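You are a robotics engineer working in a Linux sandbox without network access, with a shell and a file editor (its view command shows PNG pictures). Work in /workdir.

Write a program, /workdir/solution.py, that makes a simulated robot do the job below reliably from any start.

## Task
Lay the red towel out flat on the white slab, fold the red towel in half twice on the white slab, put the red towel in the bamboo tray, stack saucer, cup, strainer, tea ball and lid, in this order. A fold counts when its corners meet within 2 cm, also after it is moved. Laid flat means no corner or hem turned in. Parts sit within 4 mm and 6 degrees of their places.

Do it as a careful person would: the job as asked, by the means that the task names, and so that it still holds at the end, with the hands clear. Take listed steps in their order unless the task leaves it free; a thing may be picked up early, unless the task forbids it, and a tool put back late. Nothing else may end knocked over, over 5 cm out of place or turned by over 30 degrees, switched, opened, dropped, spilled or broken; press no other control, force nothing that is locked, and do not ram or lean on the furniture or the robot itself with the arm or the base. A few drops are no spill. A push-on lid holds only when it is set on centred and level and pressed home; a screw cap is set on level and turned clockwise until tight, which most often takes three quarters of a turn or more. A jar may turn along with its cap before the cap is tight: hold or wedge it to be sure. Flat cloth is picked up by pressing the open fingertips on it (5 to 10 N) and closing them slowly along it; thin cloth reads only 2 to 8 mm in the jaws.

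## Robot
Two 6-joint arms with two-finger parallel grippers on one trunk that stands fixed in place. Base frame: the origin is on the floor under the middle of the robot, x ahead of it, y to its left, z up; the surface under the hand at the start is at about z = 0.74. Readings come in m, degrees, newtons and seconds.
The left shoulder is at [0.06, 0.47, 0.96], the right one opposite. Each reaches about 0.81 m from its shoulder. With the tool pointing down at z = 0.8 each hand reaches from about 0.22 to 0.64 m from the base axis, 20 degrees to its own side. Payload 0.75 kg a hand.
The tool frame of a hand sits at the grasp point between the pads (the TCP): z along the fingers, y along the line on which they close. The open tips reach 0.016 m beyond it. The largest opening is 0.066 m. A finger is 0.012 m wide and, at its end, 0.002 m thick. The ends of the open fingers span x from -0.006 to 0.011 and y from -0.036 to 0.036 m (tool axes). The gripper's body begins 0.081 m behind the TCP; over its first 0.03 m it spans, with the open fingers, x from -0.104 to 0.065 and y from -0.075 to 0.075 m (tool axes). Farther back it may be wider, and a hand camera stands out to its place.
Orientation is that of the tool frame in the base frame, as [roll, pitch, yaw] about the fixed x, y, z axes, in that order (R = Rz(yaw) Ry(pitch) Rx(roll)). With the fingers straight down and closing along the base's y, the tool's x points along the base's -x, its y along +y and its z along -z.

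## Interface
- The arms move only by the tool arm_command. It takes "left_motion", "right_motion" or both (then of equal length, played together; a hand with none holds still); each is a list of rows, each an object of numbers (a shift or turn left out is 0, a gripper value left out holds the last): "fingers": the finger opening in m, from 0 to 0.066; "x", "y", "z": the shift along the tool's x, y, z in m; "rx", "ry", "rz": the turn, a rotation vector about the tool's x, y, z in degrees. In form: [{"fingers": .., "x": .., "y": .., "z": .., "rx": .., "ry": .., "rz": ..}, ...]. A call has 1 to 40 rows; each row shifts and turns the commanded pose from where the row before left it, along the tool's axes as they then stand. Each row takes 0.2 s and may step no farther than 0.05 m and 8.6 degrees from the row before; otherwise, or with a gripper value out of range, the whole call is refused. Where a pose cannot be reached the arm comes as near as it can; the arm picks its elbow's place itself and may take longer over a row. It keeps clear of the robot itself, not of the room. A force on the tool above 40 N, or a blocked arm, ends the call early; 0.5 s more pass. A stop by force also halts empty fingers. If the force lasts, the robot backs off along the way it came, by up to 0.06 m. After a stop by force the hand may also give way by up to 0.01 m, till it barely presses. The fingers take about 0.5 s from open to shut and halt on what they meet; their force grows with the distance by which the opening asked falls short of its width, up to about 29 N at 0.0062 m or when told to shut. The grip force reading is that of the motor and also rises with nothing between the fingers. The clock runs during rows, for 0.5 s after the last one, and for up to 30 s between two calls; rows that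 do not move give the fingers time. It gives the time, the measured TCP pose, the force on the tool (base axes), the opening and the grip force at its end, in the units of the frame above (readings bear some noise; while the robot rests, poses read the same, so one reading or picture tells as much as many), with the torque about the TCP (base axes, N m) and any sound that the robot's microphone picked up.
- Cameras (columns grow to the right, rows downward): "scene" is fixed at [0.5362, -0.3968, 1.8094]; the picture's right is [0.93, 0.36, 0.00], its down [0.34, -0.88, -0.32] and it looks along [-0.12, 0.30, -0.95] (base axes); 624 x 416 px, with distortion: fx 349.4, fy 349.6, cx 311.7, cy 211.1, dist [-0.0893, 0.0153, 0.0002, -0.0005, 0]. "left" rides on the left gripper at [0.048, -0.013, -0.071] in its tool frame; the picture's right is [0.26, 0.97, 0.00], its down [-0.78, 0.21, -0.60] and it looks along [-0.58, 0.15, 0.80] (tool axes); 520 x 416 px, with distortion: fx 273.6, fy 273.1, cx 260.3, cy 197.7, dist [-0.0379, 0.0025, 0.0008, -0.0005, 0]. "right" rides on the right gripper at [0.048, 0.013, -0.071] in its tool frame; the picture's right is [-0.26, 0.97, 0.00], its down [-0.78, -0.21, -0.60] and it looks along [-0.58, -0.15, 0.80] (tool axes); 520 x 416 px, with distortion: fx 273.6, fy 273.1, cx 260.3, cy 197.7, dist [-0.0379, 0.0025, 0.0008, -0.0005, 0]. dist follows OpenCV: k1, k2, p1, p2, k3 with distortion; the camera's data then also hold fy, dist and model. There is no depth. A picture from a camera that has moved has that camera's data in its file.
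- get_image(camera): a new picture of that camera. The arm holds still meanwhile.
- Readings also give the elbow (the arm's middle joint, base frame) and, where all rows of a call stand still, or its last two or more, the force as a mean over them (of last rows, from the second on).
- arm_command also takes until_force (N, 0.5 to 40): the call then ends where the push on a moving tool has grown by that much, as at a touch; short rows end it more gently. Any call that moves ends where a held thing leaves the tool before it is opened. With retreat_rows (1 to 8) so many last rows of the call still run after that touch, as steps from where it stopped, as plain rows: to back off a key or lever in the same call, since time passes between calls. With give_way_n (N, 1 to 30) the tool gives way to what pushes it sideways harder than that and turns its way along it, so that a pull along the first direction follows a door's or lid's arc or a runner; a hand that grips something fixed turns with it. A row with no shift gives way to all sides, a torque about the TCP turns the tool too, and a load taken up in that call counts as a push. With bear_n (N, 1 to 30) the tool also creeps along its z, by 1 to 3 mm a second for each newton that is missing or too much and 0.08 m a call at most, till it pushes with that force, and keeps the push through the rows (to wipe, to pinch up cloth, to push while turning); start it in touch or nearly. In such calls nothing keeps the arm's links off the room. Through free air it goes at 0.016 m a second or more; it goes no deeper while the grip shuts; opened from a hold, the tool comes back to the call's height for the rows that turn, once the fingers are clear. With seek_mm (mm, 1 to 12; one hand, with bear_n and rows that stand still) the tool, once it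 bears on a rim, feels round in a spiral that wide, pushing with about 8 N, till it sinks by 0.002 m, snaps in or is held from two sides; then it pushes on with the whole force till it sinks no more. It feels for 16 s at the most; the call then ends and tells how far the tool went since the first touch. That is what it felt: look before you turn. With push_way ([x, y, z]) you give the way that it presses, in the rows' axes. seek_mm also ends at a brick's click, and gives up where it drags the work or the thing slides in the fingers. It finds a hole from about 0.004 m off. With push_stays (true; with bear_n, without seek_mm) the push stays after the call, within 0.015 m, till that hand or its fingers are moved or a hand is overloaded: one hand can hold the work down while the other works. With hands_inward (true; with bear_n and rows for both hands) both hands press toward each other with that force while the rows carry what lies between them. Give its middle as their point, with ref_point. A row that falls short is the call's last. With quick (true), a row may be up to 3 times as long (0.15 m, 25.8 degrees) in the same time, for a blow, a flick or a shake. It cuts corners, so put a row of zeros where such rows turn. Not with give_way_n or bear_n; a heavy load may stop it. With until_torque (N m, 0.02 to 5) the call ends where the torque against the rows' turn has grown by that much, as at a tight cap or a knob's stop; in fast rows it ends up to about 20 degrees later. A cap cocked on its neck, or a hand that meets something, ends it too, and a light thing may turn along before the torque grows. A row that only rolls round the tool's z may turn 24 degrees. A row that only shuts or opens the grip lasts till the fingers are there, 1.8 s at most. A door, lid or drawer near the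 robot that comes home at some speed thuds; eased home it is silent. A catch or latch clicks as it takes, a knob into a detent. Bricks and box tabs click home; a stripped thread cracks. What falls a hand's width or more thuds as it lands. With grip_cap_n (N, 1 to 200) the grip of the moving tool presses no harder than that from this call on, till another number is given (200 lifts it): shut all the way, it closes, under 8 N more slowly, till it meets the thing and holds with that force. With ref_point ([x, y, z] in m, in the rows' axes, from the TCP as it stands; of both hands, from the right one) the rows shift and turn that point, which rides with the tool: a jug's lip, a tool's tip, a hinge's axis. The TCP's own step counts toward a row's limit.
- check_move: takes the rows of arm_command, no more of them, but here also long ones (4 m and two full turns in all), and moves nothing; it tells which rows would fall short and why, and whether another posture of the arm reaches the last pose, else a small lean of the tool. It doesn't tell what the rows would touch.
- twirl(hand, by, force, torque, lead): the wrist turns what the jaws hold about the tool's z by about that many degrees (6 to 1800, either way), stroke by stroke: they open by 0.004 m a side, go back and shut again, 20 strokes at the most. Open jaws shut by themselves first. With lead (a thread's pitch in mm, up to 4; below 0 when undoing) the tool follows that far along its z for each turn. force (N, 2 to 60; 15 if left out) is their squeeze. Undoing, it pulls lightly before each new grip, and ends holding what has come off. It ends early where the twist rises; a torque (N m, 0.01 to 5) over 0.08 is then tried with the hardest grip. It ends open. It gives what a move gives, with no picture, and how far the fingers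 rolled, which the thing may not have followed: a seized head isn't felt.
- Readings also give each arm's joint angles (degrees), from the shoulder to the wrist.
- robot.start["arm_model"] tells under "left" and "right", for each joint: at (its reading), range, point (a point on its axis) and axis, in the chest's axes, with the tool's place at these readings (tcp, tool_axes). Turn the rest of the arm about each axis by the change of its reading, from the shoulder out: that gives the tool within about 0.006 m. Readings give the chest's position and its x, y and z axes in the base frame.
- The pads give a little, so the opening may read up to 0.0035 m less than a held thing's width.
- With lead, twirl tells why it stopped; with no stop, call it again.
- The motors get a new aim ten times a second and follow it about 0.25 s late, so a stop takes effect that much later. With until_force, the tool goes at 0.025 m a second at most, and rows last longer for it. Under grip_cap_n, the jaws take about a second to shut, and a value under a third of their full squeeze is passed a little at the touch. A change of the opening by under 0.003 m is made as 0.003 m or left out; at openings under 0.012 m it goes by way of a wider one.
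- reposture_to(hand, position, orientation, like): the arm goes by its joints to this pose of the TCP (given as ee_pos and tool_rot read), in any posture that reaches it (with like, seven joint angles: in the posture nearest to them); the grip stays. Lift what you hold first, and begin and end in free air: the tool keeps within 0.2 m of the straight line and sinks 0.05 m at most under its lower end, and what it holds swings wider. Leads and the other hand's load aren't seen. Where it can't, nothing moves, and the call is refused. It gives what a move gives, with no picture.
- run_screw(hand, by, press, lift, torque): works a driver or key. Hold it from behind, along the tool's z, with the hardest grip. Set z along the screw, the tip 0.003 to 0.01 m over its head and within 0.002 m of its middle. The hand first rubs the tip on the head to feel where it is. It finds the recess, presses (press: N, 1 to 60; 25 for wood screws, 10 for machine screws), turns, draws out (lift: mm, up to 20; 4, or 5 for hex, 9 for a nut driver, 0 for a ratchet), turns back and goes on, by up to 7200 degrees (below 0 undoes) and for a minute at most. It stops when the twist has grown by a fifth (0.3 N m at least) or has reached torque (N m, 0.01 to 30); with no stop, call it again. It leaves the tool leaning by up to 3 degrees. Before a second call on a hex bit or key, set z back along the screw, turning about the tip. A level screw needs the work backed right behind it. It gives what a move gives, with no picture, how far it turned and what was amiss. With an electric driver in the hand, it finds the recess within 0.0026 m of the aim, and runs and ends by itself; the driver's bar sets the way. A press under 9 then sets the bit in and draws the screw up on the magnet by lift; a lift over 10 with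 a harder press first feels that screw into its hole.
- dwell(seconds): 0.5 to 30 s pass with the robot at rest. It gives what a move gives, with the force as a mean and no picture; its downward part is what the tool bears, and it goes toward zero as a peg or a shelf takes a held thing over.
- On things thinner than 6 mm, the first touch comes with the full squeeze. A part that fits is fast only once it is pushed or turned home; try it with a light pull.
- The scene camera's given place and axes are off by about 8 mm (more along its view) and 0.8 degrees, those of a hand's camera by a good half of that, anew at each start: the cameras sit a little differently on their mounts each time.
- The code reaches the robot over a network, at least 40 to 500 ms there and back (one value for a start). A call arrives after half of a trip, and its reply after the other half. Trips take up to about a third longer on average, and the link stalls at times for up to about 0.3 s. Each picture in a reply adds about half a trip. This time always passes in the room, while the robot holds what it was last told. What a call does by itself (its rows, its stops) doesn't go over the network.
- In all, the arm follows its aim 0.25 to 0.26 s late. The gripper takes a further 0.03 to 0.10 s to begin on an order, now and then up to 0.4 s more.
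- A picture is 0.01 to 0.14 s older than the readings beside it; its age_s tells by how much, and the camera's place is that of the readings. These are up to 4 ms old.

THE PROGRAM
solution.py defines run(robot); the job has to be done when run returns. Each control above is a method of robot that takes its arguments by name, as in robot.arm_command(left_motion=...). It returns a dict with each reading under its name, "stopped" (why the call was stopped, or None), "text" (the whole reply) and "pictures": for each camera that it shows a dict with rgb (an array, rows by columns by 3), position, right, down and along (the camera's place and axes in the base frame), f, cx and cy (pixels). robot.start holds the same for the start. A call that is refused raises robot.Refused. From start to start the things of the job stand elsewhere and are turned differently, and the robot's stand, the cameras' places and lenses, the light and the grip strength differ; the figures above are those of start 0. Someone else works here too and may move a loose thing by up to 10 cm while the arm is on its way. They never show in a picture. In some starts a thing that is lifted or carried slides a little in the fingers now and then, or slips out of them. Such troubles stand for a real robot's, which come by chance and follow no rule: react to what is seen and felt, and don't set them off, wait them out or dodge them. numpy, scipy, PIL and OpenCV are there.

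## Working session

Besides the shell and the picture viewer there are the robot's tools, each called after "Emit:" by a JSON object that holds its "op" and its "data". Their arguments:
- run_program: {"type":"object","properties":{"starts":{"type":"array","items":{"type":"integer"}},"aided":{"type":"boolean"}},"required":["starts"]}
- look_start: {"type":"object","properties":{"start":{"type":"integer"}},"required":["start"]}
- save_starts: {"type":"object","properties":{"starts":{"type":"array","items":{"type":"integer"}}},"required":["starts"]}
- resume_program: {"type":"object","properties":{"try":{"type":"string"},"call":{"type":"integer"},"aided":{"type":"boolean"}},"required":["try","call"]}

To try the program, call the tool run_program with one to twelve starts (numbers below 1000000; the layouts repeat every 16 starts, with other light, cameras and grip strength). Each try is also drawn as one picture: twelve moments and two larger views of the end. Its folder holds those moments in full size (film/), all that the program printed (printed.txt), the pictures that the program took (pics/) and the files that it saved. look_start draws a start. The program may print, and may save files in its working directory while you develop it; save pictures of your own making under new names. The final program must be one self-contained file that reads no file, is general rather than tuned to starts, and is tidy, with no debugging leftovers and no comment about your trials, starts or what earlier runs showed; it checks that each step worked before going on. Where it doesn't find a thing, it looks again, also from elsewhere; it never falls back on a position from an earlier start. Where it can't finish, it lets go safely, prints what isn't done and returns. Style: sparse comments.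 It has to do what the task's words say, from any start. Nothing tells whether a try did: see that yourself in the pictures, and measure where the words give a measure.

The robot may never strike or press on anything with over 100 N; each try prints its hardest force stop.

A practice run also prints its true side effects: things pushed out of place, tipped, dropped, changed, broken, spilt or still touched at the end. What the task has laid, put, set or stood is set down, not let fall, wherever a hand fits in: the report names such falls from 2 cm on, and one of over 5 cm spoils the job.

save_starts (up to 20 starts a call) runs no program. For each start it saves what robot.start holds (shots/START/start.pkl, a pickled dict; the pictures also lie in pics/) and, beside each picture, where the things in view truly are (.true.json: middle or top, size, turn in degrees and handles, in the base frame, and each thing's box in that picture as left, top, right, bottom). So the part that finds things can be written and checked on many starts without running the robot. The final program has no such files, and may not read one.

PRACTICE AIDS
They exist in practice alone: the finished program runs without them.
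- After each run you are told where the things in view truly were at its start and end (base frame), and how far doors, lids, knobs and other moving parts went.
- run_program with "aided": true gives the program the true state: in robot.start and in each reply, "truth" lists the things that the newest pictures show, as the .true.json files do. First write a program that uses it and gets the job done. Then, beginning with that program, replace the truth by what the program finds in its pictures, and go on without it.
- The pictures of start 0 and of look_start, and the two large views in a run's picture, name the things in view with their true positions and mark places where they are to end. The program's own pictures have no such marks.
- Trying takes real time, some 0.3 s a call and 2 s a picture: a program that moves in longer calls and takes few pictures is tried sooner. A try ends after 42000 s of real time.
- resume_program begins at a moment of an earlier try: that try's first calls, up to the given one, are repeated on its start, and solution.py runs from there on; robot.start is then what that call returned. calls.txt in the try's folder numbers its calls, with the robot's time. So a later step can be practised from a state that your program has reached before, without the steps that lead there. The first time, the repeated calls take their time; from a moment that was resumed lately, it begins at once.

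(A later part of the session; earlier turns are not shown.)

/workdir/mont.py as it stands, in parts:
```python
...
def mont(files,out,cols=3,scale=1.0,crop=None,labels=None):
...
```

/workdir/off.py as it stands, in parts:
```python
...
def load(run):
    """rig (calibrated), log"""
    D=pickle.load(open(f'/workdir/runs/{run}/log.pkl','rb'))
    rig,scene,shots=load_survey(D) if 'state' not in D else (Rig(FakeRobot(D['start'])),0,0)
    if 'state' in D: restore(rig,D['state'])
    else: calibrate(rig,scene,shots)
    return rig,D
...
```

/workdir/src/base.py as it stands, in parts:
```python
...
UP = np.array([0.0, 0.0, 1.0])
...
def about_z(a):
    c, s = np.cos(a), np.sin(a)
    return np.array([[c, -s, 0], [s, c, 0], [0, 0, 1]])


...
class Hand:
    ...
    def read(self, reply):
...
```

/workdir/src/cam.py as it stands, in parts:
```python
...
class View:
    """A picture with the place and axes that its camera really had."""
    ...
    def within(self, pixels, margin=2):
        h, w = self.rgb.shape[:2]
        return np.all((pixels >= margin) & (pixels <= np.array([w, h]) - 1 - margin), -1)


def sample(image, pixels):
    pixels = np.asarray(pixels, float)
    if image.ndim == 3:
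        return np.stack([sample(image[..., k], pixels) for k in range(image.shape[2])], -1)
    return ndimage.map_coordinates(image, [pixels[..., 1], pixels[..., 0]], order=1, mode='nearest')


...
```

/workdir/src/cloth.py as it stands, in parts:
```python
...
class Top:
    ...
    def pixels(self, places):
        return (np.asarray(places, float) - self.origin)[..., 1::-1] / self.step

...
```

Emit:
{"op": "run_program", "data": {"starts": [0,3,5,7,9,12], "aided": true}}

```text
start 0: the program ran to its end; ended at 68 s after 46 calls; force stops 0; side effects: none; picture: runs/062_start0/film.png
truly, at the start (base frame, m): red towel middle [0.526, 0.111, 0.76], its own corners [[0.582, 0.207, 0.742], [0.473, 0.121, 0.741], [0.503, -0.007, 0.741], [0.597, 0.148, 0.744]], 25% lying open; white slab top [0.448, -0.02, 0.74], turned -90.0 degrees; towel tray top [0.464, -0.36, 0.746], turned -104.0 degrees; green saucer middle [0.318, 0.258, 0.757], turned -25.0 degrees; green tea cup middle [0.421, 0.372, 0.783], turned -90.0 degrees; tea strainer middle [0.634, 0.316, 0.761], turned 72.0 degrees; pressed tea ball middle [0.535, 0.277, 0.762], turned -91.0 degrees; green cup lid middle [0.309, 0.372, 0.766], turned 86.0 degrees; tea board middle [0.423, 0.325, 0.747], turned -90.0 degrees
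truly, at the end (base frame, m): red towel middle [0.526, 0.111, 0.76], its own corners [[0.582, 0.207, 0.742], [0.473, 0.121, 0.741], [0.503, -0.007, 0.741], [0.597, 0.148, 0.744]], 25% lying open; white slab top [0.448, -0.02, 0.74], turned -90.0 degrees; towel tray top [0.464, -0.36, 0.746], turned -104.0 degrees; green saucer middle [0.318, 0.258, 0.757], turned -25.0 degrees; green tea cup middle [0.421, 0.372, 0.783], turned -90.0 degrees; tea strainer middle [0.634, 0.316, 0.761], turned 72.0 degrees; pressed tea ball middle [0.535, 0.277, 0.762], turned -91.0 degrees; green cup lid middle [0.309, 0.372, 0.766], turned 86.0 degrees; tea board middle [0.423, 0.325, 0.747], turned -90.0 degrees; bamboo tray middle [0.464, -0.36, 0.751], turned -104.0 degrees

start 3: the program ran to its end; ended at 66 s after 48 calls; force stops 0; side effects: none; picture: runs/062_start3/film.png
truly, at the start (base frame, m): red towel middle [0.507, 0.099, 0.762], its own corners [[0.529, 0.206, 0.741], [0.463, 0.086, 0.741], [0.537, -0.018, 0.741], [0.594, 0.161, 0.741]], 22% lying open; white slab top [0.448, -0.02, 0.74], turned -90.0 degrees; towel tray top [0.44, -0.411, 0.746], turned -95.0 degrees; green saucer middle [0.344, 0.3, 0.757], turned -163.0 degrees; green tea cup middle [0.472, 0.354, 0.783], turned -87.0 degrees; tea strainer middle [0.499, 0.272, 0.771], turned 15.0 degrees; pressed tea ball middle [0.59, 0.265, 0.762], turned -89.0 degrees; green cup lid middle [0.71, 0.282, 0.756], turned -15.0 degrees; tea board middle [0.476, 0.307, 0.747], turned -87.0 degrees
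truly, at the end (base frame, m): red towel middle [0.507, 0.099, 0.762], its own corners [[0.529, 0.206, 0.741], [0.463, 0.086, 0.741], [0.537, -0.018, 0.741], [0.594, 0.161, 0.741]], 22% lying open; white slab top [0.448, -0.02, 0.74], turned -90.0 degrees; towel tray top [0.44, -0.411, 0.746], turned -95.0 degrees; green saucer middle [0.344, 0.3, 0.757], turned -163.0 degrees; green tea cup middle [0.472, 0.354, 0.783], turned -87.0 degrees; tea strainer middle [0.499, 0.272, 0.771], turned 15.0 degrees; pressed tea ball middle [0.59, 0.265, 0.762], turned -89.0 degrees; green cup lid middle [0.71, 0.282, 0.756], turned -15.0 degrees; tea board middle [0.476, 0.307, 0.747], turned -87.0 degrees; bamboo tray middle [0.44, -0.411, 0.751], turned -95.0 degrees

start 5: the program ran to its end; ended at 81 s after 48 calls; force stops 0; side effects: none; picture: runs/062_start5/film.png
truly, at the start (base frame, m): red towel middle [0.585, 0.047, 0.761], its own corners [[0.565, 0.155, 0.741], [0.541, 0.019, 0.742], [0.63, -0.052, 0.741], [0.652, 0.103, 0.741]], 20% lying open; white slab top [0.498, -0.02, 0.74], turned -90.0 degrees; towel tray top [0.433, -0.326, 0.746], turned -94.0 degrees; green saucer middle [0.365, 0.244, 0.757], turned 48.0 degrees; green tea cup middle [0.52, 0.365, 0.783], turned -104.0 degrees; tea strainer middle [0.504, 0.241, 0.771], turned 36.0 degrees; pressed tea ball middle [0.596, 0.276, 0.762], turned -91.0 degrees; green cup lid middle [0.645, 0.346, 0.763], turned -104.0 degrees; tea board middle [0.484, 0.323, 0.747], turned -90.0 degrees; bamboo tray middle [0.433, -0.326, 0.751], turned -94.0 degrees
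truly, at the end (base frame, m): red towel middle [0.585, 0.047, 0.761], its own corners [[0.565, 0.155, 0.741], [0.541, 0.019, 0.742], [0.63, -0.052, 0.741], [0.652, 0.103, 0.741]], 20% lying open; white slab top [0.498, -0.02, 0.74], turned -90.0 degrees; towel tray top [0.433, -0.326, 0.746], turned -94.0 degrees; green saucer middle [0.365, 0.244, 0.757], turned 48.0 degrees; green tea cup middle [0.52, 0.365, 0.783], turned -104.0 degrees; tea strainer middle [0.504, 0.241, 0.771], turned 36.0 degrees; pressed tea ball middle [0.596, 0.276, 0.762], turned -91.0 degrees; green cup lid middle [0.645, 0.346, 0.763], turned -104.0 degrees; tea board middle [0.484, 0.323, 0.747], turned -90.0 degrees; bamboo tray middle [0.433, -0.326, 0.751], turned -94.0 degrees

start 7: the program ran to its end; ended at 70 s after 46 calls; force stops 0; side effects: none; picture: runs/062_start7/film.png
truly, at the start (base frame, m): red towel middle [0.567, 0.102, 0.761], its own corners [[0.609, 0.216, 0.742], [0.519, 0.11, 0.741], [0.555, -0.01, 0.741], [0.668, 0.121, 0.741]], 25% lying open; white slab top [0.448, 0.03, 0.74], turned -90.0 degrees; towel tray top [0.386, -0.348, 0.746], turned -88.0 degrees; green saucer middle [0.681, 0.282, 0.747], turned -93.0 degrees; green tea cup middle [0.311, 0.442, 0.783], turned 166.0 degrees; tea strainer middle [0.433, 0.316, 0.771], turned 85.0 degrees; pressed tea ball middle [0.51, 0.318, 0.762], turned -92.0 degrees; green cup lid middle [0.565, 0.407, 0.762], turned -7.0 degrees; tea board middle [0.399, 0.367, 0.747], turned -91.0 degrees; bamboo tray middle [0.386, -0.348, 0.751], turned -88.0 degrees
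truly, at the end (base frame, m): red towel middle [0.567, 0.102, 0.761], its own corners [[0.609, 0.216, 0.742], [0.519, 0.11, 0.741], [0.555, -0.01, 0.741], [0.668, 0.121, 0.741]], 25% lying open; white slab top [0.448, 0.03, 0.74], turned -90.0 degrees; towel tray top [0.386, -0.348, 0.746], turned -88.0 degrees; green saucer middle [0.681, 0.282, 0.747], turned -93.0 degrees; green tea cup middle [0.311, 0.442, 0.783], turned 166.0 degrees; tea strainer middle [0.433, 0.316, 0.771], turned 85.0 degrees; pressed tea ball middle [0.51, 0.318, 0.762], turned -92.0 degrees; green cup lid middle [0.565, 0.407, 0.762], turned -7.0 degrees; tea board middle [0.399, 0.367, 0.747], turned -91.0 degrees; bamboo tray middle [0.386, -0.348, 0.751], turned -88.0 degrees

start 9: the program ran to its end; ended at 63 s after 46 calls; force stops 0; side effects: none; picture: runs/062_start9/film.png
truly, at the start (base frame, m): red towel middle [0.563, 0.052, 0.76], its own corners [[0.603, 0.163, 0.741], [0.512, 0.047, 0.741], [0.54, -0.07, 0.741], [0.663, 0.089, 0.741]], 22% lying open; white slab top [0.448, -0.02, 0.74], turned -90.0 degrees; towel tray top [0.435, -0.298, 0.746], turned -84.0 degrees; green saucer middle [0.303, 0.278, 0.757], turned -137.0 degrees; green tea cup middle [0.668, 0.216, 0.773], turned -141.0 degrees; tea strainer middle [0.464, 0.261, 0.771], turned 169.0 degrees; pressed tea ball middle [0.53, 0.27, 0.762], turned -87.0 degrees; green cup lid middle [0.551, 0.357, 0.766], turned -88.0 degrees; bamboo tray middle [0.435, -0.298, 0.751], turned -84.0 degrees
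truly, at the end (base frame, m): red towel middle [0.563, 0.052, 0.76], its own corners [[0.603, 0.163, 0.741], [0.512, 0.047, 0.741], [0.54, -0.07, 0.741], [0.663, 0.089, 0.741]], 22% lying open; white slab top [0.448, -0.02, 0.74], turned -90.0 degrees; towel tray top [0.435, -0.298, 0.746], turned -84.0 degrees; green saucer middle [0.303, 0.278, 0.757], turned -137.0 degrees; green tea cup middle [0.668, 0.216, 0.773], turned -141.0 degrees; tea strainer middle [0.464, 0.261, 0.771], turned 169.0 degrees; pressed tea ball middle [0.53, 0.27, 0.762], turned -87.0 degrees; green cup lid middle [0.551, 0.357, 0.766], turned -88.0 degrees; tea board middle [0.415, 0.309, 0.747], turned -86.0 degrees; bamboo tray middle [0.435, -0.298, 0.751], turned -84.0 degrees

start 12: the program ran to its end; ended at 72 s after 46 calls; force stops 0; side effects: none; picture: runs/062_start12/film.png
truly, at the start (base frame, m): red towel middle [0.618, 0.201, 0.761], its own corners [[0.659, 0.314, 0.742], [0.565, 0.208, 0.742], [0.622, 0.094, 0.741], [0.7, 0.2, 0.741]], 23% lying open; white slab top [0.448, 0.08, 0.74], turned -90.0 degrees; towel tray top [0.447, -0.323, 0.746], turned -94.0 degrees; green saucer middle [0.302, 0.358, 0.757], turned 30.0 degrees; green tea cup middle [0.543, 0.446, 0.783], turned 84.0 degrees; tea strainer middle [0.41, 0.458, 0.771], turned 114.0 degrees; pressed tea ball middle [0.546, 0.358, 0.762], turned -81.0 degrees; green cup lid middle [0.697, 0.316, 0.756], turned -29.0 degrees; tea board middle [0.427, 0.386, 0.747], turned -80.0 degrees; bamboo tray middle [0.447, -0.323, 0.751], turned -94.0 degrees
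truly, at the end (base frame, m): red towel middle [0.618, 0.201, 0.761], its own corners [[0.659, 0.314, 0.742], [0.565, 0.208, 0.742], [0.622, 0.094, 0.741], [0.7, 0.2, 0.741]], 23% lying open; white slab top [0.448, 0.08, 0.74], turned -90.0 degrees; towel tray top [0.447, -0.323, 0.746], turned -94.0 degrees; green saucer middle [0.302, 0.358, 0.757], turned 30.0 degrees; green tea cup middle [0.543, 0.446, 0.783], turned 84.0 degrees; tea strainer middle [0.41, 0.458, 0.771], turned 114.0 degrees; pressed tea ball middle [0.546, 0.358, 0.762], turned -81.0 degrees; green cup lid middle [0.697, 0.316, 0.756], turned -29.0 degrees; tea board middle [0.427, 0.386, 0.747], turned -80.0 degrees; bamboo tray middle [0.447, -0.323, 0.751], turned -94.0 degrees
```

```bash
cd /workdir && python3 - <<'E'
import pickle,cv2,numpy as np
from mont import mont
ims=[];lab=[]
for s,tags in (('062_start3',['over0','over1','over2']),('062_start3',None),('062_start5',['green cup lid','green cup lid side'])):
    D=pickle.load(open(f'runs/{s}/log.pkl','rb'))
    for d in D['pics']:
        if (tags and d['tag'] in tags) or (not tags and ('green' in d['tag'] or 'tea' in d['tag'])):
            im=d['pic']['rgb'][...,::-1]
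            if not d['tag'].startswith('over'): im=cv2.resize(im[0:256,110:430],(520,416),interpolation=cv2.INTER_CUBIC)
            ims.append(im);lab.append(d['tag'])
mont(ims,'v/m.png',4,0.85,labels=lab)
E
```

```text
(no output)
```

View /workdir/v/m.png

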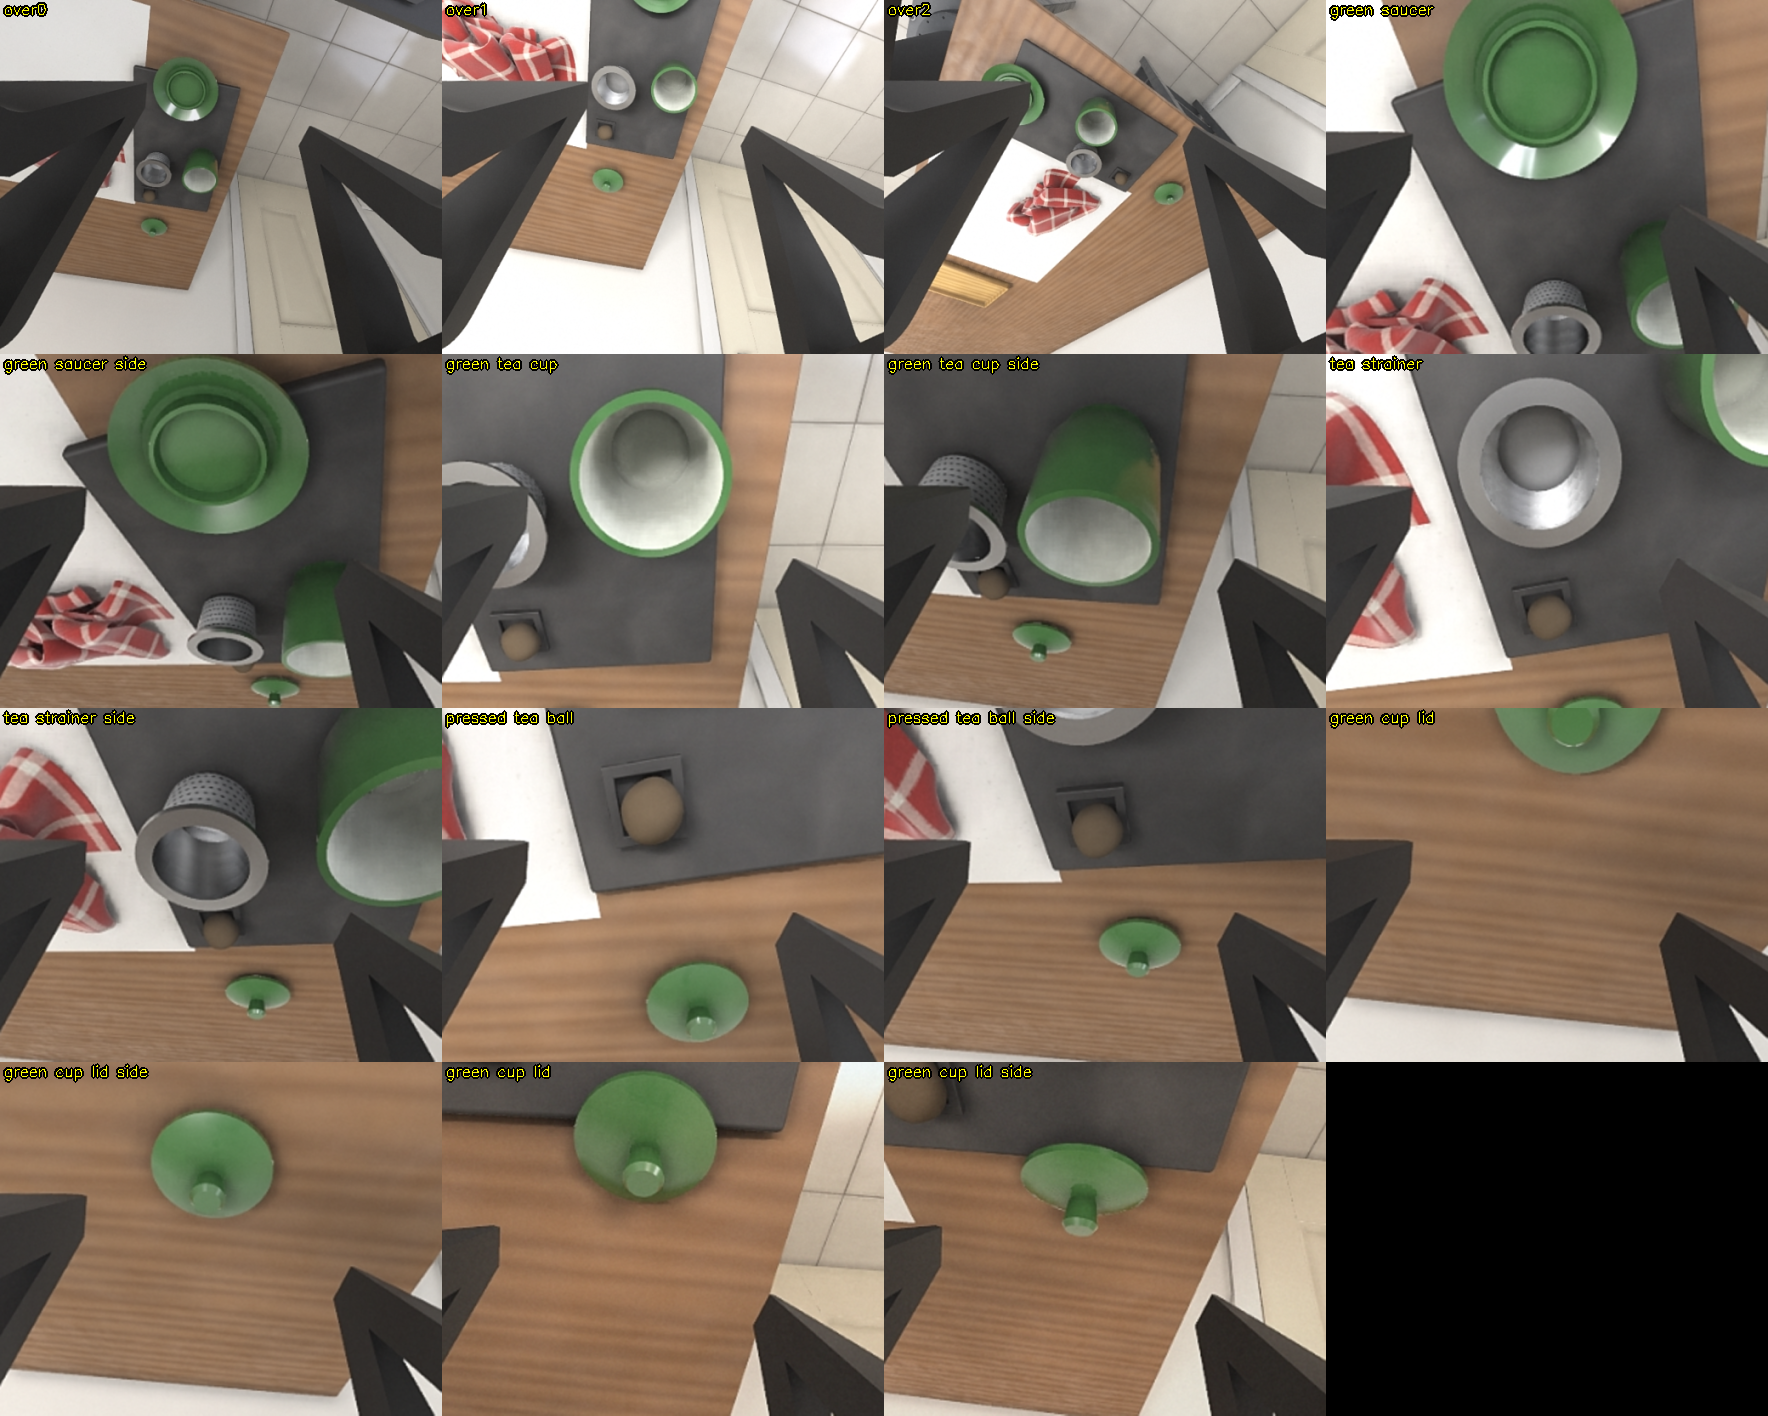

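```bash
cd /workdir && cat > lib.py <<'E'
import pickle,json,time,sys
exec(''.join(open(f'src/{n}.py').read() for n in 'base cam calib cloth towel tray'.split()))
np.set_printoptions(precision=4, suppress=True, linewidth=200)
from mont import mont
def load(run):
    D=pickle.load(open(f'runs/{run}/log.pkl','rb')); S=D['state']
    for d in D['pics']:
        if 'p' in d:
            v=View(d['pic']); v.p,v.R=d['p'],d['R']; v.white=S['white'][d['cam']]; v.clear=np.ones(v.rgb.shape[:2],np.uint8); v.hand=d['cam']!='scene'
            if d['cam']!='scene': v.clear[S['hands'][d['cam']][3]]=0
            d['v']=v
    s0=np.array(next(t for t in D['start0']['truth'] if t['name']=='white slab')['top'])
    D['mine']=lambda p:(np.array(p)-s0)@about_z(S['slab_yaw']).T+S['slab']
    D['T']={t['name']:t for d in D['pics'][::-1] for t in d['truth'] or []}
    return D
E
cat > t2.py <<'E'
exec(open('lib.py').read())
Ds=[load(f'062_start{k}') for k in (0,3,9,12)]
ims=[];lab=[]
for name,H in (('green saucer',0.014),('green tea cup',0.066),('tea strainer',0.043),('green cup lid',0.033)):
    rs=np.arange(0.003,0.056,0.0002); zs=np.arange(-0.002,H+0.006,0.0005); acc=np.zeros((len(zs),len(rs)))
    a=np.linspace(0,2*np.pi,48,endpoint=False); ring=np.c_[np.cos(a),np.sin(a),0*a]
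    for D in Ds:
        t=D['T'][name]; foot=D['mine']([*t['centre'][:2],t['foot_top_z'][0]])
        for d in D['pics']:
            if d['tag'].startswith(name):
                v=d['v']; im=cv2.GaussianBlur(v.rgb.astype(np.float32),(0,0),0.8)
                g=np.sqrt((cv2.Sobel(im,-1,1,0)**2+cv2.Sobel(im,-1,0,1)**2).sum(2))/8
                P=foot+rs[None,:,None,None]*ring+zs[:,None,None,None]*UP
                px=v.pixels(P); acc+=(np.sqrt(sample(g,px))*v.within(px)).mean(2)
    pk=(acc==ndimage.maximum_filter(acc,(9,7)))
    print(name,[(round(rs[j]*1000,1),round(zs[i]*1000,1),round(acc[i,j],1)) for i,j in sorted(np.argwhere(pk),key=lambda q:-acc[q[0],q[1]])[:7]])
E
python3 t2.py | sed 's/np.float64//g'
```

```text
green saucer [((49.8), (15.0), (27.5)), ((27.2), (12.0), (24.5)), ((29.8), (12.0), (22.8)), ((30.0), (18.0), (21.4)), ((27.6), (19.5), (20.6)), ((36.6), (0.0), (20.4)), ((34.4), (6.0), (19.5))]
green tea cup [((27.2), (66.0), (38.1)), ((25.6), (51.5), (20.0)), ((3.0), (37.5), (19.8)), ((30.8), (36.0), (19.1)), ((27.2), (37.0), (18.8)), ((29.6), (16.5), (18.5)), ((30.4), (28.5), (18.5))]
tea strainer [((31.4), (43.0), (35.7)), ((23.0), (42.5), (32.8)), ((20.2), (0.5), (28.6)), ((18.0), (5.0), (26.1)), ((14.6), (17.0), (25.8)), ((16.6), (11.0), (25.2)), ((3.0), (1.0), (24.9))]
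green cup lid [((32.0), (9.0), (22.5)), ((8.8), (29.0), (19.5)), ((3.0), (21.0), (17.2)), ((5.2), (14.0), (16.3)), ((7.6), (11.5), (15.9)), ((7.2), (16.5), (15.8)), ((5.8), (19.0), (15.7))]
```

```bash
cd /workdir && ls src && wc -l src/*.py | tail -50 && cat mk.sh
```

```text
base.py
calib.py
cam.py
cloth.py
dev.py
e1.py
e10.py
e11.py
e12.py
e13.py
e14.py
e15.py
e16.py
e17.py
e18.py
e19.py
e2.py
e20.py
e21.py
e22.py
e23.py
e24.py
e25.py
e26.py
e27.py
e28.py
e29.py
e3.py
e30.py
e31.py
e32.py
e33.py
e34.py
e4.py
e5.py
e6.py
e7.py
e8.py
e9.py
fold.py
fold_old.py
towel.py
tray.py
x.py
   271 src/base.py
   118 src/calib.py
   111 src/cam.py
    89 src/cloth.py
    83 src/dev.py
    28 src/e1.py
    28 src/e10.py
    29 src/e11.py
    33 src/e12.py
    15 src/e13.py
    29 src/e14.py
    27 src/e15.py
    30 src/e16.py
    32 src/e17.py
    23 src/e18.py
    20 src/e19.py
    53 src/e2.py
    17 src/e20.py
    15 src/e21.py
    38 src/e22.py
    29 src/e23.py
    23 src/e24.py
    11 src/e25.py
    31 src/e26.py
    21 src/e27.py
    13 src/e28.py
    16 src/e29.py
    17 src/e3.py
    23 src/e30.py
    23 src/e31.py
    16 src/e32.py
    36 src/e33.py
    14 src/e34.py
    18 src/e4.py
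    44 src/e5.py
    53 src/e6.py
    22 src/e7.py
    35 src/e8.py
     8 src/e9.py
   155 src/fold.py
   173 src/fold_old.py
   193 src/towel.py
    56 src/tray.py
    73 src/x.py
  2192 total
#!/bin/bash
cd /workdir; f=""; for n in "$@"; do f="$f src/$n.py"; done; cat $f > solution.py; python3 -m py_compile solution.py && date
```

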